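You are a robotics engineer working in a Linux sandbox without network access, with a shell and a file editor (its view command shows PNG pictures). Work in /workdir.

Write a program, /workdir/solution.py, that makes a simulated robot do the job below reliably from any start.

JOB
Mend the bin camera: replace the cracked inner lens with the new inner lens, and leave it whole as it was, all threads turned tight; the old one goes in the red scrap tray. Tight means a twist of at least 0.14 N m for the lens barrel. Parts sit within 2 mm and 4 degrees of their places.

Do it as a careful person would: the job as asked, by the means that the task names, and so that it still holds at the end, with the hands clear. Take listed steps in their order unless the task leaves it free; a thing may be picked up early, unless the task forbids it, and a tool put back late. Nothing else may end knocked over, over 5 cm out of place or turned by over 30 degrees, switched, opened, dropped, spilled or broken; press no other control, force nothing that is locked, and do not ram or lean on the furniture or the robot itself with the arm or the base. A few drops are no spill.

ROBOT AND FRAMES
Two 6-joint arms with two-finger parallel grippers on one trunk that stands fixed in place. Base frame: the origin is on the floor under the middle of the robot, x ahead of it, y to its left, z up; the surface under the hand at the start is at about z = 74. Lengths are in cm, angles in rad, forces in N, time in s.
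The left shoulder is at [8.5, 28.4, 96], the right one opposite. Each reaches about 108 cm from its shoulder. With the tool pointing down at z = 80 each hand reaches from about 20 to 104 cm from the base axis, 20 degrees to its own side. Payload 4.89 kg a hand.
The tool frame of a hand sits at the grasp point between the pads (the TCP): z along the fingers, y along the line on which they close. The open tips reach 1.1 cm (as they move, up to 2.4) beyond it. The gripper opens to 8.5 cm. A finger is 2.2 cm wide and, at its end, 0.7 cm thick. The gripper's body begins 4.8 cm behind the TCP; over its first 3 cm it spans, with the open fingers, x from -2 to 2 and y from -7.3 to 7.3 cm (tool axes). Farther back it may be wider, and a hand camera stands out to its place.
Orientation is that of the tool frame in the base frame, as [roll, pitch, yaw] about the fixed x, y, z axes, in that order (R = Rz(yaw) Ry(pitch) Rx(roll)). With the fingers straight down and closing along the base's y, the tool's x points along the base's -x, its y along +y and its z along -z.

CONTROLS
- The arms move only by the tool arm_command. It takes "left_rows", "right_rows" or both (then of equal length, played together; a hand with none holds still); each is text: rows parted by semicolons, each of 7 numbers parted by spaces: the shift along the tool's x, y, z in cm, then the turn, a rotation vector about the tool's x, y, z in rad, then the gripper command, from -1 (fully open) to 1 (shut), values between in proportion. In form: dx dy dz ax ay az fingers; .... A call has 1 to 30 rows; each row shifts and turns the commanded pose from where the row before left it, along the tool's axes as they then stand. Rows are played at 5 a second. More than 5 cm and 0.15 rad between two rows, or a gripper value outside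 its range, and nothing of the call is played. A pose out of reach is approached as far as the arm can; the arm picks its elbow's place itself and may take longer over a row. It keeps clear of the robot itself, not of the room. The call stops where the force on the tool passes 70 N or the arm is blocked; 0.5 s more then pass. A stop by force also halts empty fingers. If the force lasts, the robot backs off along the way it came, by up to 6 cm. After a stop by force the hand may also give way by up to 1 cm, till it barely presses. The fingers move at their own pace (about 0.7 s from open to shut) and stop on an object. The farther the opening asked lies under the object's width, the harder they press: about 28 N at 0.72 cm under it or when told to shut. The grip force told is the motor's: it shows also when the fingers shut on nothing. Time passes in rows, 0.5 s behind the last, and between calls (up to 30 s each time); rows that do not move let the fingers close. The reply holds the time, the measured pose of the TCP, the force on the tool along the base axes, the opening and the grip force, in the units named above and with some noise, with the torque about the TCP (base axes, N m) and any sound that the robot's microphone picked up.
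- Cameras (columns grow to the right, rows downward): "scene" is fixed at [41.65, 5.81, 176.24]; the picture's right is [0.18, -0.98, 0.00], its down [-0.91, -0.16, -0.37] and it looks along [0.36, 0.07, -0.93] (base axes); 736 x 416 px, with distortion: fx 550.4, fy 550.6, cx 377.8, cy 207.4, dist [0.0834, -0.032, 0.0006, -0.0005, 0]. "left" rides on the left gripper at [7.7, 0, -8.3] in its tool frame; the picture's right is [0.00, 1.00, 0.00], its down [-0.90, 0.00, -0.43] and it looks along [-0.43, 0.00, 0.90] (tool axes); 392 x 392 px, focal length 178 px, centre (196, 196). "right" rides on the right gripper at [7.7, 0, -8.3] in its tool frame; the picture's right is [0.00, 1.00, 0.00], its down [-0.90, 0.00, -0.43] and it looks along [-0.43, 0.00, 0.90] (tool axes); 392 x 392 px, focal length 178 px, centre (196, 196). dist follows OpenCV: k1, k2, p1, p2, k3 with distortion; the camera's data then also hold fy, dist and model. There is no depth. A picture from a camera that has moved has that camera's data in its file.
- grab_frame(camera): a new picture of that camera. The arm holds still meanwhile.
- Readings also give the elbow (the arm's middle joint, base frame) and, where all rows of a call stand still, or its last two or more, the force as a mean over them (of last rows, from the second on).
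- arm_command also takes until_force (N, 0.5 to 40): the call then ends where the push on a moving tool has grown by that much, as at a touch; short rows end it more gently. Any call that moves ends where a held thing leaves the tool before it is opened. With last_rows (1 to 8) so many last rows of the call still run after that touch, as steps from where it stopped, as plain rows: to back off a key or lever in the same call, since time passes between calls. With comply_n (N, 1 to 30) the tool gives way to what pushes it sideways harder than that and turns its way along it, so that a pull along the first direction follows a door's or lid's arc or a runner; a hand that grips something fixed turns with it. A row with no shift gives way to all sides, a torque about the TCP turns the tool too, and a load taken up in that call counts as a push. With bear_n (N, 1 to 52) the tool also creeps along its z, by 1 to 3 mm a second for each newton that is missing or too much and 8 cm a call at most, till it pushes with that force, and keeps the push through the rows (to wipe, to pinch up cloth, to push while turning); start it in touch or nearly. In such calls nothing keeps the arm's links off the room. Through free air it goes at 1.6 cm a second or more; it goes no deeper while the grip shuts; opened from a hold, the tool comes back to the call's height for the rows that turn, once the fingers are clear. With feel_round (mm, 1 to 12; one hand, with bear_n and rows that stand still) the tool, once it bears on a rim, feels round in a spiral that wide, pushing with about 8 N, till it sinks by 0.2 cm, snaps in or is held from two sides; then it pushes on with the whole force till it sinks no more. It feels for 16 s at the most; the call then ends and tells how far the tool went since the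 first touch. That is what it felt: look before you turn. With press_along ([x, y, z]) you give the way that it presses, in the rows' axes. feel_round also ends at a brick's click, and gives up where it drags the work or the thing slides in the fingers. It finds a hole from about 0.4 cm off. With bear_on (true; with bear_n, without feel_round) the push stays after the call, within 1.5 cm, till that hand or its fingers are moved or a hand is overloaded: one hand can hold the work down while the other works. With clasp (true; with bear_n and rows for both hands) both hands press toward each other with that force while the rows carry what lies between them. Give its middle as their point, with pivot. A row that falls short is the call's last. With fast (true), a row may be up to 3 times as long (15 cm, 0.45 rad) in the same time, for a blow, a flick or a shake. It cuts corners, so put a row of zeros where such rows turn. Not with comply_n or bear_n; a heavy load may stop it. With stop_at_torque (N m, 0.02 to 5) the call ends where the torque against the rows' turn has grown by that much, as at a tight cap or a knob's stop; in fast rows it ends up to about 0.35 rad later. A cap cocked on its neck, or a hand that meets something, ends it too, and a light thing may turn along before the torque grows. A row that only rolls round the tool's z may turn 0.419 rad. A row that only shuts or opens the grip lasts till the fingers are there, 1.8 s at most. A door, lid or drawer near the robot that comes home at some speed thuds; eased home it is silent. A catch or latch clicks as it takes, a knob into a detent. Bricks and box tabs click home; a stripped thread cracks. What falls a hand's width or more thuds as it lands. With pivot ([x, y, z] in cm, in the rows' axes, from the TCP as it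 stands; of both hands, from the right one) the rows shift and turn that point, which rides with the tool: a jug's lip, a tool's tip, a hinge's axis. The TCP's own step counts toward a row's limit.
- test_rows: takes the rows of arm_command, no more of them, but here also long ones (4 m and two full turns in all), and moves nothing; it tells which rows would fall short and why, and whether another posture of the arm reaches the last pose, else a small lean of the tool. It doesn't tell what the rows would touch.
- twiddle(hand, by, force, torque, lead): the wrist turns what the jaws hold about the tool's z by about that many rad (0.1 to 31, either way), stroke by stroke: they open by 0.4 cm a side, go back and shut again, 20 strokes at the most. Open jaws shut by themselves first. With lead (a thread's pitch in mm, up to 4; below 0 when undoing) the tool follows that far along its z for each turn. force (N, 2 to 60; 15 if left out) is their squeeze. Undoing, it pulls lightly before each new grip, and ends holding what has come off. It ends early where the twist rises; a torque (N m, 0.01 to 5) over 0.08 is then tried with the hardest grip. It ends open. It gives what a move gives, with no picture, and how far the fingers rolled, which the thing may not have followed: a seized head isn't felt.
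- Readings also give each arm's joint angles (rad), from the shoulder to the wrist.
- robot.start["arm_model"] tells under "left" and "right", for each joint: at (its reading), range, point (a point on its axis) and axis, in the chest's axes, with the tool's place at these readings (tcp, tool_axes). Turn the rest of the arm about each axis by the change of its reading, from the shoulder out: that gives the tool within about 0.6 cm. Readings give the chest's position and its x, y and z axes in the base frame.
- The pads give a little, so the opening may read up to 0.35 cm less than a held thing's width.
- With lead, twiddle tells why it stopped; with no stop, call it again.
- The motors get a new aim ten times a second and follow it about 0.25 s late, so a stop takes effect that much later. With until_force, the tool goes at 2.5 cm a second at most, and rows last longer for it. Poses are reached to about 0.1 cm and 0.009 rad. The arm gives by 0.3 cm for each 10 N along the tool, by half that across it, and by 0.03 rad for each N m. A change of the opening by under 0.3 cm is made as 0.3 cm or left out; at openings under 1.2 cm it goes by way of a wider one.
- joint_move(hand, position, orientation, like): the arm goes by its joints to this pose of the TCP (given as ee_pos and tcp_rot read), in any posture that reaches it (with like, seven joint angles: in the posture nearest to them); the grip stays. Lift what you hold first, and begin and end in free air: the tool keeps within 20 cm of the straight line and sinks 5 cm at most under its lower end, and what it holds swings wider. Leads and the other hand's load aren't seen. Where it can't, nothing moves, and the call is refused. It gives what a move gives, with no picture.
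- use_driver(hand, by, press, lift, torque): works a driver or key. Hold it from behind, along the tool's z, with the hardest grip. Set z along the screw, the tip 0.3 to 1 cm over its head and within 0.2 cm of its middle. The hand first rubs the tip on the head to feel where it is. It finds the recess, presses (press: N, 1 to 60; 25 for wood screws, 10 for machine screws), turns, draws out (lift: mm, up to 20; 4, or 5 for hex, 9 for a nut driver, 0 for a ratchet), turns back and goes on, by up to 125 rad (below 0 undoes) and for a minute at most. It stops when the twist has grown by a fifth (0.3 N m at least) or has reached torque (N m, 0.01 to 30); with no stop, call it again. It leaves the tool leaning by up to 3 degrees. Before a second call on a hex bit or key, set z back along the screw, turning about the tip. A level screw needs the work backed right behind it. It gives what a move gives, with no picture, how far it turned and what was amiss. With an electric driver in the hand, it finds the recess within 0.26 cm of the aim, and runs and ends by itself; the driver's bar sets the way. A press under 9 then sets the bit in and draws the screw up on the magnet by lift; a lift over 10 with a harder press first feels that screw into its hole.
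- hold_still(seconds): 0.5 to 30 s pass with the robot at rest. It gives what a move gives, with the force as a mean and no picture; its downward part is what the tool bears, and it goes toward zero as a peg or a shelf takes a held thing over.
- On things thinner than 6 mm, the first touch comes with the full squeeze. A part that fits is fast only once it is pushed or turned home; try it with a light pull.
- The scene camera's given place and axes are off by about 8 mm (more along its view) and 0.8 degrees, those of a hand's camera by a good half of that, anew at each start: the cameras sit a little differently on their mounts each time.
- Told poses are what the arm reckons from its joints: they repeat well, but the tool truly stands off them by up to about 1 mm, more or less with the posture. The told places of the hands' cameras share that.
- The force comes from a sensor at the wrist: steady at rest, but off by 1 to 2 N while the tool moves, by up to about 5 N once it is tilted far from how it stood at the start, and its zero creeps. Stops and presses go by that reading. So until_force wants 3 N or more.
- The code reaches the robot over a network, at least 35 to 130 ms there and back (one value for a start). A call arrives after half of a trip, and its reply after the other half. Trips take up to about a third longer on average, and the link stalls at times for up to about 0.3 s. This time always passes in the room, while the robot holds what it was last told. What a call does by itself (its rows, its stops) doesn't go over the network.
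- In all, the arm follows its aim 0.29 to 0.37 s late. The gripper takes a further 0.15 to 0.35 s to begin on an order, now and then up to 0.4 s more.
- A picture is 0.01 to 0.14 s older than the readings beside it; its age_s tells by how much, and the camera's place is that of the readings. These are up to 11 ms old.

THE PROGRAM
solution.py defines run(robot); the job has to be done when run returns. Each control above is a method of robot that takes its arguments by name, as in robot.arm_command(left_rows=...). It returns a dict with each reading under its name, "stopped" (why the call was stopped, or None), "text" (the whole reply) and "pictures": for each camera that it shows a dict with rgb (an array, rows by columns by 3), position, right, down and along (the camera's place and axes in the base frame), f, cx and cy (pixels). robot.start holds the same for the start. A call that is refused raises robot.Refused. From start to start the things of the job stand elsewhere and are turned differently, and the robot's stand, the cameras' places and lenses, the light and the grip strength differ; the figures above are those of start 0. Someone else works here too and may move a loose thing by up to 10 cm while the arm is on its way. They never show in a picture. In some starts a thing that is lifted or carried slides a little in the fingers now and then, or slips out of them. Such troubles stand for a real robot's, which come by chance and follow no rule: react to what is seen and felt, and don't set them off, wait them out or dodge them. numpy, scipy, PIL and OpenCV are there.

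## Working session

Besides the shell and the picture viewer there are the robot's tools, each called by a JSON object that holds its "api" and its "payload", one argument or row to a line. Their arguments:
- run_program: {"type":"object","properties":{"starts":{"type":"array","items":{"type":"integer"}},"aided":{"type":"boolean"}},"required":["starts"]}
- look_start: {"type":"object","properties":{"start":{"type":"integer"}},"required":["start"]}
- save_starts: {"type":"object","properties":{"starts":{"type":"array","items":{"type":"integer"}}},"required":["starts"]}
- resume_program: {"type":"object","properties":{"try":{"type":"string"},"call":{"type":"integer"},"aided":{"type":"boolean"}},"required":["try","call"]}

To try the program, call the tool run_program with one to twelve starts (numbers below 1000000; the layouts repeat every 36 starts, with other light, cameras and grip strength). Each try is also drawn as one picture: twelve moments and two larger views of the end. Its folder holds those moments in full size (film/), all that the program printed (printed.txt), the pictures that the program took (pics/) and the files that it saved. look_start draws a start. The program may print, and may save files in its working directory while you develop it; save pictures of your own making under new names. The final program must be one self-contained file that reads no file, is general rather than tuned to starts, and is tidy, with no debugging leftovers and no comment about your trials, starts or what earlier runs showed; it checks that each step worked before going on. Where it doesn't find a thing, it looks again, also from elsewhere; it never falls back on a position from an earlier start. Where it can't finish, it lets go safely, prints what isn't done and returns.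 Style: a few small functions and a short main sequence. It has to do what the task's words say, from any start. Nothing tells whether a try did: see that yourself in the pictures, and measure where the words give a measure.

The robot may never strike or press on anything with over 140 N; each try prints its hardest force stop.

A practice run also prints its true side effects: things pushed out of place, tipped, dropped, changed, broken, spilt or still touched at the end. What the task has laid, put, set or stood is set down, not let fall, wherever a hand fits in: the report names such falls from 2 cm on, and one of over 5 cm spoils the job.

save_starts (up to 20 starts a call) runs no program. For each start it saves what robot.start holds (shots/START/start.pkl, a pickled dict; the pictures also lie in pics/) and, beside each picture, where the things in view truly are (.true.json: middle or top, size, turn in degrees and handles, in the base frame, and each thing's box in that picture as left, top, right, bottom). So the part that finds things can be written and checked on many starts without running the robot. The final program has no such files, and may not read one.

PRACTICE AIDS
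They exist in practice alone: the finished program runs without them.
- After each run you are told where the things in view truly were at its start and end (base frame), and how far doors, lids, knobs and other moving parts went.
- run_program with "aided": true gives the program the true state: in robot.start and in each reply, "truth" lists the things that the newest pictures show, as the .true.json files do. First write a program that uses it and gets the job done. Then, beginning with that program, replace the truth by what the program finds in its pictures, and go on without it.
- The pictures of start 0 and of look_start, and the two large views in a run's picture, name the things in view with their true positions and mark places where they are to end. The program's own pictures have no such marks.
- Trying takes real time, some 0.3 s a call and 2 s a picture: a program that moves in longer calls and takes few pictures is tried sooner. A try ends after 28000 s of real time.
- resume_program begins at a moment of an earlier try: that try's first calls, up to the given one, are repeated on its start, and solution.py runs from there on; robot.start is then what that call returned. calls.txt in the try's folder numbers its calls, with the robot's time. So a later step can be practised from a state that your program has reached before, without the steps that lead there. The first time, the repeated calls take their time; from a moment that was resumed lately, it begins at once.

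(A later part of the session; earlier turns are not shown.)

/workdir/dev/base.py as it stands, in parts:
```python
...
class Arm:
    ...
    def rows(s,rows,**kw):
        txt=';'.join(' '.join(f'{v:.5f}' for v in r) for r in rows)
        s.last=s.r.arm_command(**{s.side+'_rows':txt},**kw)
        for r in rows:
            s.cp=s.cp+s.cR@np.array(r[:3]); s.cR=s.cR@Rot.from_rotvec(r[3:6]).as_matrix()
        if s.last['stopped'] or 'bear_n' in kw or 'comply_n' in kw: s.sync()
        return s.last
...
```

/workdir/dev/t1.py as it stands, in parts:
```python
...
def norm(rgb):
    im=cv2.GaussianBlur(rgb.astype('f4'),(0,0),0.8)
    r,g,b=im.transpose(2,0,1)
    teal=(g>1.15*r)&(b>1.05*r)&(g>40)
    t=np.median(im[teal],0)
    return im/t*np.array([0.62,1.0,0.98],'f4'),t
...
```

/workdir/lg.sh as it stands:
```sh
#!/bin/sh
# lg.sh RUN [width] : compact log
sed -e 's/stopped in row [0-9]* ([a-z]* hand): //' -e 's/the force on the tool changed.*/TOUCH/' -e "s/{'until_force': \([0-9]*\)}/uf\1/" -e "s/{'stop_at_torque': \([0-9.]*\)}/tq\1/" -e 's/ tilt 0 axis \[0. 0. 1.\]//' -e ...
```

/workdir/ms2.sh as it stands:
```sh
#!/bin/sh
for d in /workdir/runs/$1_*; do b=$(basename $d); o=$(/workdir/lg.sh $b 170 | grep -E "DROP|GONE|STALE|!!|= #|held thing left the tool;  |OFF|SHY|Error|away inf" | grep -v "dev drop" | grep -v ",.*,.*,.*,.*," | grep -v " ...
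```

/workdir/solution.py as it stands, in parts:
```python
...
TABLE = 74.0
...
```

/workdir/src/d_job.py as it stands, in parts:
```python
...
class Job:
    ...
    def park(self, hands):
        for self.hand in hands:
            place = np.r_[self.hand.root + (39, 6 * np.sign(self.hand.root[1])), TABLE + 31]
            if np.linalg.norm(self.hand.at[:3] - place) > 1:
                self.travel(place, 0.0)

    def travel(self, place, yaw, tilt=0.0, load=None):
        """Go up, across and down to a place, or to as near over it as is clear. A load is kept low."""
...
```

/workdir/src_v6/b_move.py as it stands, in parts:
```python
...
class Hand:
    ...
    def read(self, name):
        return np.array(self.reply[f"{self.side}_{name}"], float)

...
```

```bash
cd /workdir; ./ms2.sh 042 22 | cut -c1-140; ./lg.sh 042_start1174 170 | sed -n '18,45p'
```

```text
== 042_start1168
 231 440.2 DROP outer lens row 7 of 9 tilt 0.78
 232 443.1 !! Mishap the left arm fell short of a pose
 264 511.0 = #59 miss 0.09  true [79.9 16.5 74.9] tilt 0 axis [0.02 0.01 1. ] 
 292 575.5 = #68 miss 0.15  true [79.9 16.5 74.9] tilt 0 axis [0.01 0. 1. ] 
 325 649.2 = #75 miss 0.21  true [71. 25.1 74.9] 
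== 042_start1169
 104 212.7 DROP outer lens row 12 of 13 tilt 0.78
 142 308.2 = #30 miss 0.20  true [58.6 29.3 74.9] tilt 180 axis [0. 0. -1.] 
 221 458.3 DROP iris ring row 1 of 9 tilt 0.39
 245 511.1 = #58 miss 0.19  true [56.6 26.4 74.9] tilt 180 axis [-0.08 0.01 -1. ] 
 269 571.4 = #67 miss 0.19  true [56.6 26.4 74.9] tilt 180 axis [-0.07 0.01 -1. ] 
 303 653.1 = #74 miss 0.33  true [73.9 37.8 75.7] tilt 90 axis [-0.43 -0.9 0.04] 
 336 729.8 = #81 miss 0.24  true [74.1 38.8 74.9] 
 349 749.7 see#85 iris ring away inf miss 1.12  true [72.5 9.9 82.9] UNKNOWN
 349 749.7 !! Mishap the iris ring has slid too far in the fingers
 379 813.1 = #92 miss 0.24  true [60. 20. 74.9] 
 421 900.4 = #106 miss 0.20  true [58.6 29.3 74.9] tilt 180 axis [0. 0. -1.] 
 455 980.9 = #113 miss 0.54  true [57.9 32.1 75.8] tilt 90 axis [0.45 0.89 -0.11] 
 488 1058.8 = #120 miss 0.24  true [57.1 31.5 74.9] tilt 180 axis [0. 0. -1.] 
 522 1139.0 = #127 miss 0.57  true [57.8 30.5 75.8] tilt 90 axis [-0.61 -0.65 -0.46] 
 555 1215.8 = #134 miss 0.18  true [57.1 32.1 74.9] 
 566 1232.4 > l  [57.05, 32.05, 80.77] SLIP  
 589 1282.0 = #144 miss 0.22  true [57.8 31.2 74.9] 
 643 1375.2 > l  [60.92, 9.94, 85.01] SLIP  
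 667 1422.5 = #166 miss 0.57  true [61. 9.9 77.4] 
== 042_start1170
  87 181.4 DROP light filter row 7 of 11 tilt 0.78
 128 278.9 = #26 miss 0.10  true [68.8 -16. 74.9] 
 145 317.6 DROP outer lens row 11 of 13 tilt 0.39
 173 382.5 = #38 miss 0.13  true [69.4 -2.6 74.9] tilt 180 axis [-0.04 -0.01 -1. ] 
 188 411.6 DROP iris ring row 12 of 16 tilt 0.0
 213 470.1 = #50 miss 0.20  true [66.6 2.6 74.9] 
 321 684.2 = #80 miss 0.62  true [69.4 -2.6 74.9] tilt 180 axis [0.84 0.38 0.37] 
 360 766.1 = #91 miss 0.20  true [69.4 -2.6 74.9] tilt 180 axis [0. 0. -1.] 
 392 841.7 = #98 miss 0.23  true [63. 17.1 74.9] tilt 180 axis [0. 0. -1.] 
 426 921.8 = #105 miss 0.45  true [62.8 16.9 75.8] tilt 90 axis [0.68 -0.74 0.03] 
 460 1001.1 = #112 miss 0.23  true [62.5 17.6 74.9] 
 516 1095.9 see#127 lens barrel away inf miss 1.70  true [77.4 -5. 88.9] UNKNOWN
 516 1095.9 !! Mishap the lens barrel has slid too far in the fingers
 546 1161.3 = #134 miss 0.49  true [66.1 -5. 77.4] 
 570 1220.8 = #143 miss 0.11  true [77.4 -5. 84.1] tilt 0 axis [0.04 0.03 1. ] 
 589 1267.6 = #150 miss 0.15  true [77.4 -5. 84.1] tilt 0 axis [0.05 0.05 1. ] 
 623 1344.5 = #157 miss 0.18  true [63. 17.1 74.9] 
== 042_start1171
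 104 214.8 DROP outer lens row 3 of 13 tilt 0.0
 143 308.9 = #30 miss 0.36  true [52.9 -3.5 74.9] tilt 180 axis [0. 0. -1.] 
 203 437.8 > l  [83.75, 7.42, 84.59] SLIP  
 233 509.5 = #53 miss 0.18  true [85.3 -4.2 74.9] 
 266 573.2 GONE lens barrel  true [59.5 8.1 77.4]
 300 645.0 = #71 miss 0.61  true [59.5 8.1 77.4] 
 337 722.9 = #83 miss 0.23  true [52.9 -3.5 74.9] tilt 180 axis [0. 0. -1.] 
 373 808.3 = #90 miss 0.53  true [61.4 -15.4 75.8] tilt 90 axis [-0.79 -0.61 0. ] 
 407 890.4 = #97 miss 0.20  true [62.6 -14.8 74.9] 
== 042_start1172
 104 198.6 DROP outer lens row 8 of 10 tilt 0.39
 145 291.6 = #30 miss 0.24  true [62.8 25.5 74.9] 
 262 491.9 DROP light filter row 4 of 10 tilt 0.39
 288 547.5 = #68 miss 0.12  true [62.1 2.9 74.9] 
== 042_start1173
  87 181.1 DROP light filter row 12 of 13 tilt 0.78
 128 279.0 = #26 miss 0.08  true [65.6 0.7 74.9] tilt 0 axis [0.02 0. 1. ] 
 181 375.6 DROP cracked lens row 7 of 16 tilt 0.39
 206 440.6 = #47 miss 0.25  true [65.4 -13.6 74.9] tilt 180 axis [0. 0. -1.] 
 225 488.4 = #54 miss 0.14  true [65.4 -13.6 74.9] tilt 180 axis [0. 0. -1.] 
 263 588.0 = #61 miss 0.35  true [55.9 -22.1 75.8] tilt 90 axis [0.01 -0.99 0.12] 
 301 685.1 = #68 miss 0.13  true [55.7 -21.2 74.9] 
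 411 880.0 = #98 miss 0.09  true [65.6 0.7 74.9] tilt 0 axis [0.02 0.02 1. ] 
 442 950.9 = #105 miss 0.10  true [56.5 24.1 74.9] 
 458 983.8 DROP light filter row 9 of 12 tilt 0.0
 459 986.0 > l  [65.61, 13.25, 83.87] SLIP  
 482 1033.9 = #117 miss 0.45  true [64.3 15.9 75.8] tilt 90 axis [0.82 -0.57 0.07] 
 506 1093.1 = #126 miss 0.47  true [64.3 15.9 75.8] tilt 90 axis [0.81 -0.58 0.07] 
 537 1165.8 = #133 miss 0.40  true [58. 26.8 75.8] tilt 90 axis [0.6 0.79 0.1 ] 
 570 1240.9 = #140 miss 0.10  true [57.4 26.6 74.9] 
 607 1302.3 see#149 lens barrel away inf miss 2.55  true [49.9 8.1 76.3] tilt 90 axis [0. 0. 1.] UNKNOWN
 639 1377.4 = #160 miss 0.27  true [49.9 8.1 76.3] tilt 90 axis [1. -0.06 0.02] 
 665 1436.5 = #169 miss 0.28  true [49.9 8.1 76.3] tilt 90 axis [1. -0.06 0.02] 
 699 1513.9 = #176 miss 0.48  true [52.6 3.8 77.4] 
 759 1647.6 OFF 0.45 cm 0.006 rad
== 042_start1174
 155 378.5 !! Stuck the lens barrel is nowhere to be seen
== 042_start1175
 139 258.0 DROP cracked lens row 7 of 16 tilt 0.0
 163 312.7 = #35 miss 0.17  true [75.2 -18.7 74.9] 
 175 330.0 DROP cracked lens row 8 of 9 tilt 0.0
 199 379.8 = #46 miss 0.18  true [74.7 -39.3 75.3] tilt 0 axis [0.05 0.03 1. ] 
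 218 426.3 = #53 miss 0.18  true [74.7 -39.3 75.3] tilt 0 axis [0.05 0.04 1. ] 
 242 480.2 = #60 miss 0.19  true [74.7 -39.3 75.3] tilt 0 axis [0.03 0.02 1. ] 
 266 533.6 = #67 miss 0.18  true [74.7 -39.3 75.3] tilt 0 axis [0.04 0.03 1. ] 
 274 553.2 DROP cracked lens row 1 of 2 tilt 0.78
 275 555.4 !! Mishap the right arm fell short of a pose
 319 657.7 = #78 miss 0.10  true [66.4 17.6 74.9] 
== 042_start1177
 232 432.4 DROP outer lens row 9 of 15 tilt 0.78
 233 435.9 !! Mishap the right arm fell short of a pose
 265 503.3 = #59 miss 0.12  true [65.1 9.7 74.9] 
 300 564.9 DROP light filter row 4 of 9 tilt 0.78
 324 619.1 = #76 miss 0.14  true [64.5 -13. 74.9] tilt 180 axis [0. 0. -1.] 
 349 681.1 = #85 miss 0.15  true [64.5 -13. 74.9] tilt 180 axis [0. 0. -1.] 
 384 764.6 = #92 miss 0.41  true [63. 22. 75.8] tilt 90 axis [0.69 -0.72 0.06] 
 418 843.4 = #99 miss 0.07  true [62.4 22.6 74.9] 
  58 127.0 see#7 lens barrel away 0.15 miss 0.21 err [0.01 -0.1 -0.03] true [82.5 5. 90.4]
  58 127.0 hold [0. 0. 2.17]
  58 127.0 set_aside l lens barrel
  58 127.0 put_down l lens barrel [71. 5.]
  60 132.4 > l  [74.27, 5.01, 85.09] F [1.0, 0.5, -0.2] Mz 0.0 w 0.0 the held thing left the tool; ['heard: thud']
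  60 132.4 !! Mishap the held thing left the tool; the commanded pose is now the measured one
  60 132.4 free_hand l
  62 135.5 > l  [74.28, 5.0, 85.09] F [0.9, 0.4, 0.0] Mz 0.01 w 6.65 ['heard: thud']
  64 138.0 take_stock l
  64 138.0 study l lens barrel
  93 212.9 calibrate r light filter
 104 238.0 = #22 miss 0.07 err [-0.04 0.02 0. ] true [82.5 5. 84.1] [-0.394, 0.07, 0.313, 0.0, 0.005, -0.001]
 155 378.5 !! Stuck the lens barrel is nowhere to be seen
 155 378.5 withdraw l
 155 378.5 free_hand l
 160 390.6 END real 196 {'inner lens': ([71.8, 14.5, 74.9], 0), 'iris ring': ([82.5, 5.0, 81.5], 0), 'outer lens': ([82.5, 5.0, 82.8], 0), 'light filter': ([82.5, 5.0, 84
```

```bash
cd /workdir && cat > dev/slips.py <<'E'
import glob,re,sys,numpy as np
n=0; rows=[]
for d in sorted(glob.glob('runs/0[1-9]*')):
    try: L=open(d+'/log.txt').read().split('\n')
    except: continue
    body=None; n+=1
    for i,l in enumerate(L):
        m=re.search(r'true \[\s*([-\d.]+)\s+([-\d.]+)\s+82\.\s*\]',l)
        if m and body is None: body=np.array([float(m[1]),float(m[2])])
        if 'the held thing left the tool' in l and '>' in l and not any('DROP' in x for x in L[i-2:i]):
            j=i
            while j>0 and not re.search(r'(put_down|lower_on|unscrew|scrap|close_on) ',L[j]): j-=1
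            part='barrel' if ('barrel' in L[j] or 'unscrew' in L[j]) else 'ring'
            pos=np.array([float(x) for x in re.search(r'\[([-\d., ]+)\] F',l)[1].split(',')])
            end='?'
            for x in L[i:]:
                m=re.search(r'= #.*true (\[[^]]*\]) tilt (\d+)',x)
                if m and ('barrel' in part)==(True if re.search(r' (76\.3|77\.4)\]',m[1]) else False): end=m[1]+' '+m[2]; break
                if 'nowhere' in x: end='LOST'; break
            if body is not None: rows.append((part,d[5:],L[j].split()[2],float(l.split()[1])-float(L[j].split()[1]),np.round(pos[:2]-body,1),pos[2],body,end))
print(n)
for r in rows:
    if r[0]==sys.argv[1]: print(*[('%.1f'%x if isinstance(x,float) else x) for x in r[1:]])
print(len(rows))
E
python3 dev/slips.py barrel
```

```text
263
017_start0 put_down 6.8 [-12.5  -0. ] 94.4 [77.5 15. ] [64.7 15.  77.4] 0
017_start0 put_down 3.5 [-20.4  -1. ] 81.5 [77.5 15. ] [57.6 14.3 76.3] 90
017_start3 put_down 9.5 [-12.5   0. ] 83.4 [72.5 10. ] [60.6 10.9 77.4] 0
017_start3 put_down 8.9 [-12.4  -0.1] 84.2 [72.5 10. ] [59.8 10.8 77.4] 0
018_start0 put_down 8.2 [-12.4  -0. ] 83.4 [77.5 15. ] [65.1 14.8 77.4] 0
020_start17 put_down 5.5 [-11.3  -0.1] 92.4 [72.5 10. ] [56.3  8.6 76.3] 90
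020_start22 lower_on 6.0 [-5.5  0. ] 92.4 [82.5  5. ] [61.3  2.1 76.3] 90
020_start22 lower_on 4.5 [-17.1  -1.2] 92.4 [82.5  5. ] [59.1  2.4 77.4] 0
021_start28 lower_on 4.8 [-8.5  0. ] 92.1 [87.5 -5. ] [ 79.6 -12.   76.3] 90
021_start34 put_down 4.7 [-10.5  -0. ] 92.4 [77.5 -5. ] [60.8 -2.5 76.3] 90
022_start31 put_down 1.7 [-18.1   1.9] 81.8 [87.5 10. ] [69.3 10.4 76.3] 90
023_start1011 unscrew 87.0 [-0. -0.] 92.5 [72.5 10. ] [58.9  5.3 76.3] 90
023_start1011 lower_on 5.6 [-6.2 -0.6] 92.4 [72.5 10. ] [58.9  5.3 76.3] 90
023_start1011 put_down 1.8 [-15.1  -5.7] 83.7 [72.5 10. ] [59.1  5.2 76.3] 90
023_start1015 put_down 4.0 [-8.7  0. ] 92.5 [77.5 -5. ] [59.3 -9.1 77.4] 180
025_start1039 lower_on 2.5 [-11.2  -0. ] 90.8 [87.5 10. ] [78.1 18.  76.3] 90
025_start1040 put_down 3.9 [-11.5   0. ] 94.0 [72.5 15. ] [61.4 15.3 77.4] 0
026_start1049 lower_on 5.1 [-6.2 -0. ] 93.2 [72.5 15. ] [64.5 15.  77.4] 0
027_start1058 lower_on 2.1 [-11.5   0. ] 85.0 [82.5 10. ] [66.6  9.9 76.3] 90
027_start1058 lower_on 4.0 [-14.   -1.3] 84.9 [82.5 10. ] [61.2  9.  76.3] 90
028_start1067 lower_on 2.3 [-12.4  -0. ] 85.0 [72.5  0. ] [59.6 -0.3 77.4] 0
030_start1076 lower_on 2.3 [-11.5  -0. ] 85.0 [72.5 15. ] [63.3 18.7 76.3] 90
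030_start271 lower_on 5.1 [-5.3  0.1] 93.9 [77.5  5. ] [67.7  1.8 76.3] 90
031_start1070 put_down 6.4 [-11.5  -0.1] 85.1 [87.5  5. ] [74.9  8.1 76.3] 90
031_start1070 put_down 5.9 [-19.6  -0.7] 83.3 [87.5  5. ] [67.9  4.4 76.3] 90
031_start1078 lower_on 4.1 [-7.5 -0. ] 88.7 [77.5 -5. ] [68.5 -4.5 77.4] 0
031_start1083 put_down 6.4 [-10.1  -0.9] 85.1 [72.5 10. ] [63.8 10.  77.4] 0
033_start1089 lower_on 2.4 [-11.5  -0. ] 85.1 [87.5  5. ] [76.6  5.4 77.4] 0
033_start1100 lower_on 1.8 [-11.5   5.9] 85.0 [72.5 10. ] [61.3 15.5 77.4] 0
034_start1109 lower_on 4.3 [-8.1  0.1] 85.2 [77.5 15. ] [67.7 15.  77.4] 0
035_start1117 put_down 5.0 [-11.5  -0.1] 85.0 [72.5 10. ] LOST
037_start1116 put_down 2.5 [-18.6 -16.1] 85.1 [77.5 15. ] [62.7  3.8 76.3] 90
037_start1126 put_down 4.1 [-17.7  15.8] 85.0 [77.5 15. ] [65.4 39.6 76.3] 90
039_start1147 put_down 6.7 [-19.6  -0.6] 83.4 [87.5 10. ] [70.4  5.7 77.4] 0
039_start1147 lower_on 5.5 [-6.8 -1.7] 91.8 [87.5 10. ] LOST
039_start1150 lower_on 3.7 [-15.2   1. ] 85.0 [77.5 -5. ] [60.3 -5.1 77.4] 0
042_start1169 lower_on 1.9 [-11.6  -0.1] 85.0 [72.5 10. ] [61.   9.9 77.4] 0
042_start1173 lower_on 6.9 [-0.3  0.2] 94.0 [72.5  5. ] [49.9  8.1 76.3] 90
042_start1174 put_down 5.4 [-8.2  0. ] 85.1 [82.5  5. ] LOST
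133
```

```bash
cd /workdir && ./lg.sh 042_start1170 170 | sed -n '/^ *516 /,/^ *592 /p' | head -40; ./lg.sh 042_start1169 170 | sed -n '/^ *340 /,/^ *352 /p'; python3 - <<'E'
import glob,re,numpy as np
A=[];B=[]
for d in sorted(glob.glob('/workdir/runs/0[34]*')):
    try: L=open(d+'/log.txt').read().split('\n')
    except: continue
    for i,l in enumerate(L):
        m=re.search(r'see#\d+ (.*) away ([\d.]+|inf) miss.*true \[.* (80\.2|81\.5|82\.8|84\.1)\] tilt ([01]) ',l)
        if m and 'barrel' not in m[1]:
            if 'in_place' in L[i-1] or 'in_place' in L[i-2]: A.append(float(m[2]))
            elif 'uf' in L[i-1] or "until_force': 4" in L[i-1]: B.append(float(m[2]))
for X in (A,B):
    X=np.array(X); print(len(X), np.percentile(X[X<9],[50,90,99]), (X>=0.17).sum(), (X>=0.2).sum(), np.sort(X)[-8:])
E
```

```text
 516 1095.9 see#127 lens barrel away inf miss 1.70 err [0.09 -0.04 0.63] true [77.4 -5. 88.9] UNKNOWN
 516 1095.9 !! Mishap the lens barrel has slid too far in the fingers
 516 1095.9 free_hand r
 517 1097.3 put_down r lens barrel [66. -5.] 0.0
 522 1112.5 > r uf3 [66.04, -4.94, 80.08] F [0.2, 0.9, 1.1] Mz 0.0 w 4.44 the force on the tool change 
 526 1118.4 take_stock r
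 526 1118.4 study r lens barrel
 546 1161.3 = #134 miss 0.49 err [0. -0.01 -0.05] true [66.1 -5. 77.4] 
 546 1161.3 in_place r light filter
 549 1169.9 see#135 light filter away 0.13 miss 0.07 err [-0.01 -0.02 0. ] true [77.4 -5. 84.1]
 551 1176.0 see#136 light filter away 0.20 miss 0.08 err [-0.09 -0.03 0. ] true [77.4 -5. 84.1]
 551 1176.0 study r light filter
 570 1220.8 = #143 miss 0.11 err [-0.04 -0.07 0.01] true [77.4 -5. 84.1] tilt 0 axis [0.04 0.03 1. ] 
 570 1220.8 build r
 570 1220.8 take_off_barrel r
 570 1220.8 seat r light filter
 570 1220.8 approach r light filter right
 570 1220.8 study r light filter
 589 1267.6 = #150 miss 0.15 err [-0.03 -0.07 -0.03] true [77.4 -5. 84.1] tilt 0 axis [0.05 0.05 1. ] 
 590 1270.1 grasp [77.37 -5.07 86.12] yaw-b 0.00 tilt 0.00
 594 1279.7 > r uf5 [77.37, -5.02, 86.17] F [0.6, 1.1, 0.8] Mz 0.0 w 6.45 
 595 1280.9 close_on r light filter
 596 1283.0 put_down r light filter [63. 17.] -0.07
 601 1294.3 > r uf3 [63.1, 16.84, 76.84] F [0.1, 0.5, 0.7] Mz 0.01 w 3.61 the force on the tool change 
 604 1298.4 approach r light filter right
 604 1298.4 study r light filter
 623 1344.5 = #157 miss 0.18 err [0. -0.02 -0.03] true [63. 17.1 74.9] 
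 624 1347.1 grasp [63. 17.08 76.92] yaw-b 0.00 tilt 0.00
 627 1353.1 see#158 light filter away 0.06 miss 0.03 err [-0.01 -0.07 -0.03] true [63. 17.1 74.9]
 629 1357.0 > r uf5 [62.99, 17.0, 76.89] F [0.0, -0.1, 1.1] Mz 0.0 w 6.45 
 630 1357.0 see#159 light filter away 0.02 miss 0.03 err [-0.02 -0.08 -0.03] true [63. 17.1 74.9]
 631 1358.4 close_on r light filter
 633 1360.4 see#160 light filter away 0.04 miss 0.10 err [0. -0.06 -0.03] true [63. 17.1 74.9] tilt 1 axis [0. 0. 1.]
 633 1360.4 lower_on r light filter [77.51 -5.03 84.1 ] 0.48
 636 1365.6 see#161 light filter away 0.08 miss 0.46 err [-0.07 -0.12 -0.05] true [77.5 -5. 86.3]
 636 1365.6 hold [-0.02 -0.02 2.14]
 639 1372.2 > r uf4 [77.53, -5.07, 86.12] F [0.8, 0.5, 0.3] Mz 0.0 w 3.56 the force on the tool change 
 641 1373.9 see#162 light filter away 0.07 miss 0.09 err [0.01 -0.1 0. ] true [77.5 -5. 84.1]
 641 1373.9 screw_on r
 641 1373.9 approach r lens barrel right
 340 737.6 see#82 iris ring away 0.04 miss 0.13 err [0.07 -0.05 -0.03] true [74.1 38.8 74.9]
 342 741.5 > l uf5 [74.08, 38.74, 76.92] F [0.5, 0.6, 0.0] Mz 0.01 w 6.39 
 343 741.5 see#83 iris ring away 0.07 miss 0.09 err [0.01 -0.08 -0.03] true [74.1 38.8 74.9]
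 344 742.8 close_on l iris ring
 346 744.6 see#84 iris ring away 0.05 miss 0.16 err [-0.02 -0.04 -0.03] true [74.1 38.8 74.9]
 346 744.6 lower_on l iris ring [72.49 9.95 81.5 ] -0.45
 349 749.7 see#85 iris ring away inf miss 1.12 err [-0.04 0.02 0.88] true [72.5 9.9 82.9] UNKNOWN
 349 749.7 !! Mishap the iris ring has slid too far in the fingers
 349 749.7 free_hand l
 350 751.0 put_down l iris ring [60. 20.] 0.0
 353 758.5 > l uf3 [60.0, 20.0, 77.86] F [0.8, 0.3, 0.2] Mz 0.01 w 3.6 TOUCH
 357 764.1 take_stock l
 357 764.1 study l iris ring
 379 813.1 = #92 miss 0.24 err [-0.02 -0.06 -0.03] true [60. 20. 74.9] 
 379 813.1 in_place l new lens
 382 822.5 see#93 new lens away 0.02 miss 0.09 err [-0.01 -0.07 0. ] true [72.5 10. 80.2]
 384 828.5 see#94 new lens away 0.09 miss 0.08 err [0.03 -0.13 0. ] true [72.5 10. 80.2]
 384 828.5 build l
 384 828.5 take_off_barrel l
 384 828.5 seat l iris ring
 384 828.5 approach l iris ring left
 385 830.2 grasp [59.98 19.94 76.92] yaw-b -0.60 tilt 0.00
 388 835.4 see#95 iris ring away 0.04 miss 0.12 err [0.02 -0.05 -0.03] true [60. 20. 74.9]
 390 839.2 > l uf5 [60.06, 19.93, 76.91] F [1.1, 0.2, 0.0] Mz 0.0 w 6.45 
 391 839.2 see#96 iris ring away 0.03 miss 0.12 err [-0.02 -0.06 -0.03] true [60. 20. 74.9]
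 392 840.6 close_on l iris ring
 394 842.4 see#97 iris ring away 0.07 miss 0.17 err [0.04 -0.11 -0.03] true [59.9 20. 74.9]
 394 842.4 lower_on l iris ring [72.49 9.95 81.5 ] -0.45
 397 846.7 see#98 iris ring away 0.09 miss 0.21 err [0.01 0.02 0.06] true [72.5 10. 83.7]
 397 846.7 hold [-0.01 -0. 2.16]
 400 853.0 > l uf4 [72.46, 9.95, 83.58] F [1.2, 0.0, 0.0] Mz 0.01 w 3.56 TOUCH
 402 854.5 see#99 iris ring away 0.05 miss 0.04 err [0.04 -0.05 0. ] true [72.4 10. 81.5]
 402 854.5 seat l outer lens
 402 854.5 approach l outer lens left
 402 854.5 study l outer lens
 421 900.4 = #106 miss 0.20 err [0.03 -0.05 -0.03] true [58.6 29.3 74.9] tilt 180 axis [0. 0. -1.] 
 422 902.6 grasp [58.27 28.74 76.8 ] yaw-b 1.21 tilt -0.61
 426 915.0 > l uf5 [58.26, 28.65, 76.72] F [1.9, -0.5, -0.6] Mz 0.17 w 6.45 
 427 916.1 close_on l outer lens
 428 917.9 put_down l outer lens [58. 32.] 0.96
 433 929.4 > l uf3 [59.04, 33.66, 76.49] F [0.6, 1.5, -0.6] Mz -0.03 w 3.56 TOUCH
 436 935.2 approach l outer lens left
 436 935.2 study l outer lens
 455 980.9 = #113 miss 0.54 err [0.01 -0.05 0.3 ] true [57.9 32.1 75.8] tilt 90 axis [0.45 0.89 -0.11] 
 456 984.1 grasp [57.91 32.05 77.8 ] yaw-b -1.85 tilt 0.00
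 459 989.4 > l uf5 [57.85, 32.07, 77.76] F [0.8, 0.4, -0.1] Mz 0.02 w 6.45 
 460 990.5 close_on l outer lens
 461 992.3 put_down l outer lens [57. 31.] 0.96
 466 1006.7 > l uf3 [57.82, 32.13, 76.85] F [0.6, 0.8, -0.3] Mz -0.06 w 3.6 TOUCH
 469 1012.5 approach l outer lens left
 469 1012.5 study l outer lens
 488 1058.8 = #120 miss 0.24 err [-0.02 -0.07 -0.03] true [57.1 31.5 74.9] tilt 180 axis [0. 0. -1.] 
 489 1061.2 grasp [56.74 30.9 76.8 ] yaw-b 1.21 tilt -0.61
 493 1073.6 > l uf5 [56.64, 30.85, 76.75] F [1.8, -0.9, -0.9] Mz 0.19 w 6.39 
 494 1074.8 close_on l outer lens
 495 1076.6 put_down l outer lens [57. 31.] 0.96
 500 1087.2 > l uf3 [58.14, 32.52, 76.48] F [1.0, 1.3, -0.6] Mz -0.05 w 3.6 TOUCH
 503 1092.8 approach l outer lens left
 503 1092.8 study l outer lens
 522 1139.0 = #127 miss 0.57 err [-0.05 -0.01 0.11] true [57.8 30.5 75.8] tilt 90 axis [-0.61 -0.65 -0.46] 
 523 1141.3 grasp [57.75 30.49 77.61] yaw-b 1.04 tilt 0.00
 526 1151.4 > l uf5 [57.73, 30.49, 77.57] F [0.7, 0.2, -0.6] Mz 0.01 w 6.45 
 527 1152.5 close_on l outer lens
 528 1154.4 put_down l outer lens [57. 31.] 0.96
 533 1164.8 > l uf3 [57.75, 32.12, 76.48] F [0.9, 1.2, -0.8] Mz -0.11 w 3.72 TOUCH
 536 1170.5 approach l outer lens left
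 536 1170.5 study l outer lens
 555 1215.8 = #134 miss 0.18 err [0.02 -0.09 -0.03] true [57.1 32.1 74.9] 
 556 1217.7 grasp [57.12 32.01 76.92] yaw-b 0.00 tilt 0.00
 559 1223.5 see#135 outer lens away 0.05 miss 0.10 err [-0.02 -0.06 -0.03] true [57.1 32.1 74.9]
 561 1227.4 > l uf5 [57.09, 32.04, 76.94] F [1.3, 0.3, -0.7] Mz 0.01 w 6.45 
 562 1227.4 see#136 outer lens away 0.01 miss 0.14 err [-0.02 -0.05 -0.03] true [57.1 32.1 74.9]
 563 1228.7 close_on l outer lens
 565 1230.6 see#137 outer lens away 0.01 miss 0.29 err [-0.02 -0.06 -0.03] true [57.1 32.1 74.9]
 565 1230.6 lower_on l outer lens [72.49 9.95 82.8 ] -0.45
 566 1232.4 > l  [57.05, 32.05, 80.77] F [1.2, 0.0, -1.2] Mz -0.01 w 0.0 the held thing left the tool;  
 566 1232.4 !! Mishap the held thing left the tool; the commanded pose is now the measured one
 566 1232.4 free_hand l
 570 1238.2 take_stock l
 570 1238.2 study l outer lens
 589 1282.0 = #144 miss 0.22 err [0.03 -0.05 -0.03] true [57.8 31.2 74.9] 
 589 1282.0 in_place l iris ring
 592 1291.4 see#145 iris ring away 0.05 miss 0.14 err [0.04 -0.04 0. ] true [72.4 10. 81.5]
 594 1297.3 see#146 iris ring away 0.09 miss 0.16 err [0. -0.08 0. ] true [72.4 10. 81.5]
 594 1297.3 build l
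 594 1297.3 take_off_barrel l
 594 1297.3 seat l outer lens
 594 1297.3 approach l outer lens left
 595 1298.7 grasp [57.83 31.15 76.92] yaw-b 0.00 tilt 0.00
 598 1305.7 see#147 outer lens away 0.11 miss 0.11 err [-0.06 0.01 -0.03] true [57.8 31.2 74.9]
 600 1309.5 > l uf5 [57.81, 31.23, 76.95] F [1.3, 0.4, -0.5] Mz 0.02 w 6.45 
 601 1309.5 see#148 outer lens away 0.03 miss 0.19 err [-0.09 0.02 -0.03] true [57.8 31.2 74.9]
 602 1310.9 close_on l outer lens
 604 1312.8 see#149 outer lens away 0.06 miss 0.34 err [-0.1 -0.05 -0.03] true [57.8 31.2 74.9]
 604 1312.8 lower_on l outer lens [72.49 9.95 82.8 ] -0.45
 607 1317.7 see#150 outer lens away 0.32 miss 0.68 err [-0.37 0.17 0.45] true [72.6 9.9 84.6]
 607 1317.7 hold [0.01 -0. 2.41]
 610 1324.0 > l uf4 [72.51, 9.95, 85.21] F [1.5, 0.7, 0.0] Mz 0.02 w 3.6 TOUCH
 612 1325.8 see#151 outer lens away 0.06 miss 0.19 err [-0.06 0.01 0. ] true [72.6 9.9 82.8]
 612 1325.8 seat l light filter
 612 1325.8 approach l light filter left
 613 1327.5 grasp [59.85 -0.12 76.92] yaw-b -1.40 tilt 0.00
 617 1336.3 see#152 light filter away 0.04 miss 0.02 err [-0.03 -0.04 -0.03] true [59.9 -0.1 74.9]
 619 1340.2 > l uf5 [59.94, -0.16, 76.91] F [1.6, 0.4, -1.0] Mz 0.02 w 6.45 
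 620 1340.2 see#153 light filter away 0.03 miss 0.04 err [-0.06 -0.03 -0.03] true [59.9 -0.1 74.9]
 621 1341.5 close_on l light filter
 623 1343.3 see#154 light filter away 0.01 miss 0.07 err [0.03 -0.03 -0.03] true [59.8 -0.1 74.9] tilt 1 axis [0. 0. 1.]
 623 1343.3 lower_on l light filter [72.49 9.95 84.1 ] -0.45
 626 1348.8 see#155 light filter away 0.39 miss 0.75 err [-0.31 0.18 0.26] true [72.5 10. 86.1]
 626 1348.8 hold [0.04 0.01 2.53]
 629 1355.5 > l uf4 [72.51, 9.94, 86.41] F [1.5, 0.3, -0.5] Mz 0.02 w 3.6 TOUCH
 631 1357.0 see#156 light filter away 0.09 miss 0.14 err [-0.1 -0.01 0. ] true [72.5 10. 84.1]
 631 1357.0 screw_on l
 631 1357.0 approach l lens barrel left
 632 1359.2 grasp [60.96 9.93 79.4 ] yaw-b 0.00 tilt 0.00
 636 1365.3 see#157 lens barrel away 0.04 miss 0.42 err [-0.01 -0.05 -0.05] true [61. 10. 77.4]
 638 1369.9 > l uf5 [61.04, 9.96, 79.45] F [1.3, 0.3, -1.0] Mz 0.01 w 7.44 
 639 1369.9 see#158 lens barrel away 0.02 miss 0.18 err [-0.03 -0.06 -0.05] true [61. 10. 77.4]
 640 1371.2 close_on l lens barrel
 642 1373.3 see#159 lens barrel away 0.02 miss 0.18 err [-0.04 0.03 -0.05] true [61. 9.9 77.4]
 642 1373.3 lower_on l lens barrel [72.49 9.95 82.5 ] 1.95
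 643 1375.2 > l  [60.92, 9.94, 85.01] F [1.2, 0.3, -1.5] Mz 0.0 w 3.35 the held thing left the tool;  
 643 1375.2 !! Mishap the held thing left the tool; the commanded pose is now the measured one
 643 1375.2 free_hand l
 647 1380.6 take_stock l
 647 1380.6 study l lens barrel
 667 1422.5 = #166 miss 0.57 err [-0.03 -0.01 -0.05] true [61. 9.9 77.4] 
 667 1422.5 in_place l light filter
 671 1432.4 see#167 light filter away 0.09 miss 0.08 err [-0.1 -0.01 0. ] true [72.5 10. 84.1]
 673 1438.3 see#168 light filter away 0.05 miss 0.10 err [-0.02 -0.09 0. ] true [72.5 10. 84.1]
 673 1438.3 build l
 673 1438.3 take_off_barrel l
 673 1438.3 screw_on l
 673 1438.3 approach l lens barrel left
 674 1440.3 grasp [60.97 9.89 79.4 ] yaw-b 0.00 tilt 0.00
 677 1446.5 see#169 lens barrel away 0.06 miss 0.41 err [-0.06 0.04 -0.05] true [61. 9.9 77.4]
 679 1451.0 > l uf5 [60.98, 10.0, 79.48] F [1.2, -0.1, -0.8] Mz 0.01 w 7.44 
 680 1451.0 see#170 lens barrel away 0.04 miss 0.11 err [-0.04 0. -0.05] true [61. 9.9 77.4]
 681 1452.3 close_on l lens barrel
 683 1454.4 see#171 lens barrel away 0.08 miss 0.24 err [-0.05 -0.02 -0.05] true [61. 10. 77.4]
 683 1454.4 lower_on l lens barrel [72.49 9.95 82.5 ] 1.95
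 686 1461.8 see#172 lens barrel away 0.07 miss 0.31 err [-0.06 -0.04 -0.01] true [72.6 10. 91.9]
 686 1461.8 hold [0.12 -0.01 2.07]
 689 1472.0 > l uf4 [72.49, 10.0, 84.53] F [1.9, -0.4, -0.8] Mz 0.01 w 4.43 TOUCH
 693 1484.9 > l tq0.1 [72.38, 9.93, 84.51] F [1.8, -4.1, -0.1] Mz 0.04 w 4.43 
 699 1500.0 > l tq0.1 [72.49, 9.95, 84.42] F [1.3, 0.3, -1.3] Mz 0.04 w 4.53 
 705 1515.6 > l tq0.1 [72.49, 9.95, 84.26] F [1.3, 0.0, -1.2] Mz 0.04 w 4.56 
 711 1531.8 > l tq0.1 [72.49, 9.95, 84.21] F [1.6, 0.9, -0.8] Mz 0.04 w 4.59 
 717 1547.5 > l tq0.1 [72.49, 9.95, 84.17] F [1.7, -0.2, 1.5] Mz 0.05 w 4.56 
 723 1558.6 > l tq0.1 [72.48, 9.94, 84.09] F [1.4, 0.1, -1.3] Mz -0.15 w 4.53 the torque grew by the amount  
 728 1566.6 TWIST 0.27 idle 0.02
 729 1566.6 see#173 lens barrel away 0.02 miss 0.24 err [-0.03 -0.05 0. ] true [72.5 10. 82. ]
 729 1566.6 withdraw l
 729 1566.6 free_hand l
 730 1567.9 TWIST 0.02 idle 0.02
 733 1577.4 END real 776 {'inner lens': ([72.5, 10.0, 80.2], 0), 'light filter': ([72.5, 10.0, 84.1], 0), 'lens barrel': ([72.5, 10.0, 82.0], 0), 'cracked inner lens': ([
178 [0.05   0.1    0.1392] 2 1 [0.12 0.12 0.12 0.12 0.13 0.13 0.17 0.2 ]
471 [0.05 0.08 0.13] 0 0 [0.12 0.12 0.13 0.13 0.13 0.14 0.15 0.15]
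```

```bash
cd /workdir && grep -l Traceback runs/*/log.txt | sed 's/runs\///; s/\/log.txt//' | tr '\n' ' '; echo; for f in $(grep -l Traceback runs/0[2-4]*/log.txt); do grep -A40 Traceback $f | grep -E "Error" | head -1; done; python3 - <<'E'
p='/workdir/src/d_job.py'; s=open(p).read()
old='''        for self.hand in hands:
            place = np.r_[self.hand.root + (39, 6 * np.sign(self.hand.root[1])), TABLE + 31]
            if np.linalg.norm(self.hand.at[:3] - place) > 1:
                self.travel(place, 0.0)
'''
new='''        """Send these hands to wait in front of their shoulders, high over the table."""
        for hand in hands:
            self.hand, place = hand, np.r_[hand.root + (39, 6 * np.sign(hand.root[1])), TABLE + 31]
            if np.linalg.norm(hand.at[:3] - place) > 1:
                self.travel(place, 0.0)
'''
assert old in s; open(p,'w').write(s.replace(old,new))
E
./build.sh; python3 -m pyflakes solution.py 2>&1 | head; awk 'length>120' solution.py | wc -l; awk '{ if (length>m) m=length } END {print m}' solution.py; grep -nE "open\(|pickle|truth|print\(|import " solution.py
```

```text
014_start1 019_start13 021_start11 021_start28 024_start1025 030_start1077 036_start1118 
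1166 /workdir/solution.py
python3.13: No module named pyflakes
1
121
6:import cv2
7:import numpy as np
8:from scipy import ndimage
9:from scipy.optimize import least_squares
10:from scipy.signal import find_peaks
11:from scipy.spatial.transform import Rotation
1145:                print(f"The hands are not clear yet: {reason}.")
1163:        print("The new lens is fitted, the barrel is tight and the cracked lens is in the tray.")
1165:        print(f"Stopped: {reason}. Not done: {'; '.join(name for name, _ in steps)}.")
```

```bash
cd /workdir && for r in 014_start1 019_start13 021_start11 021_start28 024_start1025 030_start1077 036_start1118; do echo "== $r"; awk '/Traceback/{f=1} f' runs/$r/log.txt | grep -vE "^ *(\^|~)" | grep -B2 -E "^[A-Za-z_.]*(Error|Refused|Exception)" | tail -3 | cut -c1-160; done; awk 'length>120' solution.py
```

```text
== 014_start1
  File "solution.py", line 620, in survey
    self.travel(hand, bench.body[0] + (-8, 0, 16), hand.bearing(bench.body[0]))
ValueError: operands could not be broadcast together with shapes (2,) (3,) 
== 019_start13
  File "solution.py", line 1035, in _t
    if _S["calls"] > _BUDGET: raise RuntimeError("dev budget")
RuntimeError: dev budget
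== 021_start11
  File "solution.py", line 1058, in _t
    if _S["calls"] > _BUDGET: raise RuntimeError("dev budget")
RuntimeError: dev budget
== 021_start28
  File "solution.py", line 1058, in _t
    if _S["calls"] > _BUDGET: raise RuntimeError("dev budget")
RuntimeError: dev budget
== 024_start1025
  File "solution.py", line 1066, in _t
    if _S["calls"] > _BUDGET: raise RuntimeError("dev budget")
RuntimeError: dev budget
== 030_start1077
  File "solution.py", line 1107, in _t
    if _S["calls"] > _BUDGET: raise RuntimeError("dev budget")
RuntimeError: dev budget
== 036_start1118
  File "solution.py", line 1159, in _t
    if _S["calls"] > _BUDGET: raise RuntimeError("dev budget")
RuntimeError: dev budget
    "black": (lambda r, g, b: np.minimum(0.6 - (2 * g - r), 0.2) - 3 * np.maximum(np.maximum(r, b) - g - 0.1, 0), [0.1]),
```

```bash
cd /workdir && python3 - <<'E'
p='/workdir/src/a_see.py'; s=open(p).read()
old='''np.maximum(np.maximum(r, b) - g - 0.1, 0), [0.1]),'''
new='''(np.maximum(r, b) - g - 0.1).clip(0), [0.1]),'''
assert old in s; open(p,'w').write(s.replace(old,new))
E
./build.sh; awk 'length>120' solution.py | wc -l; python3 - <<'E'
import ast,re
s=open('/workdir/solution.py').read(); t=ast.parse(s)
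names=[n.name for n in ast.walk(t) if isinstance(n,(ast.FunctionDef,ast.ClassDef))]+[x.id for n in t.body if isinstance(n,ast.Assign) for tt in n.targets for x in ast.walk(tt) if isinstance(x,ast.Name)]
print('unused:',[n for n in set(names) if len(re.findall(r'\b'+n+r'\b',s))<2])
print('longest:',sorted([(n.end_lineno-n.lineno+1,n.name) for n in ast.walk(t) if isinstance(n,ast.FunctionDef)])[-5:])
E
grep -n "#" solution.py | cut -c1-150; md5sum solution.py; cp solution.py final_candidate_1.py
```

```text
1166 /workdir/solution.py
0
unused: ['run']
longest: [(23, 'fit'), (23, 'travel'), (24, 'sight'), (25, 'screw_on'), (28, 'approach')]
17:# Round shapes, as circles: (radius, height over the part's middle).
21:THROAT = np.array([(1.5, 3.4), (1.5, 3.05)])  # the mouth with its depth, through which the filter shows
23:# The bin camera and the tray, as boxes: half length, half width, height of the top.
26:BARREL_HOME, LENS_HOME = TABLE + 8.0, TABLE + 6.2  # the heights of their middles when fitted
28:TIGHT = 0.22  # N m
29:SEATED = 0.17  # as far off its place as a ring that is in its seat may seem
30:GOOD_FIT = 1.0  # pixels between an outline and the edges seen
32:GRASP = 2.05  # the TCP over the middle of an upright part
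33:STROKE = 4.8  # the turn of the wrist in one go
34:LOW_TILT, HIGH_TILT = -0.61, 0.96  # as far as the hand can lean just over the table
35:SIDEWAYS = (1.2, -1.2, 1.5, -1.5, 0.9, -0.9)  # turns of the wrist at which a lean keeps the arm off the table
37:# How strongly a pixel shows each colour, and the levels at which to cut out patches.
56:# ---------------------------------------------------------------- seeing
117:        if colour == "black":  # bridge the bright band round the barrel
235:# ---------------------------------------------------------------- moving
381:# ---------------------------------------------------------------- the bench
389:        self.slide = 1.2 + 0.7 * self.half  # the room to leave under it, as it may slide in the fingers
391:        self.known = True  # whether the way it lies is known
392:        self.fitted = False  # whether it is in its place on the camera
393:        self.hold = None  # its centre and axis in the tool's axes, while it is held
444:        self.body = self.tray = None  # each a centre and a yaw
521:        if self.tray:  # both fingers have to keep to the same side of its wall
572:# ---------------------------------------------------------------- the job
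586:    # Getting about
617:        guard = dict(until_force=12)  # for every move that may go lower than the riding height
630:    # Finding things
805:    # Handling
822:        if lying:  # across it, or else by its ends
828:        if self.hand.ceiling(part.centre) < TABLE + 16:  # far off, the hand has to lean outward
928:            if not self.barrel.known and part is not self.barrel:  # it may stand in the way of what is carried
961:    # The steps
1086:    # When things go wrong
f1a90ad18a1eb3f919ef720c18d3e710  solution.py
```

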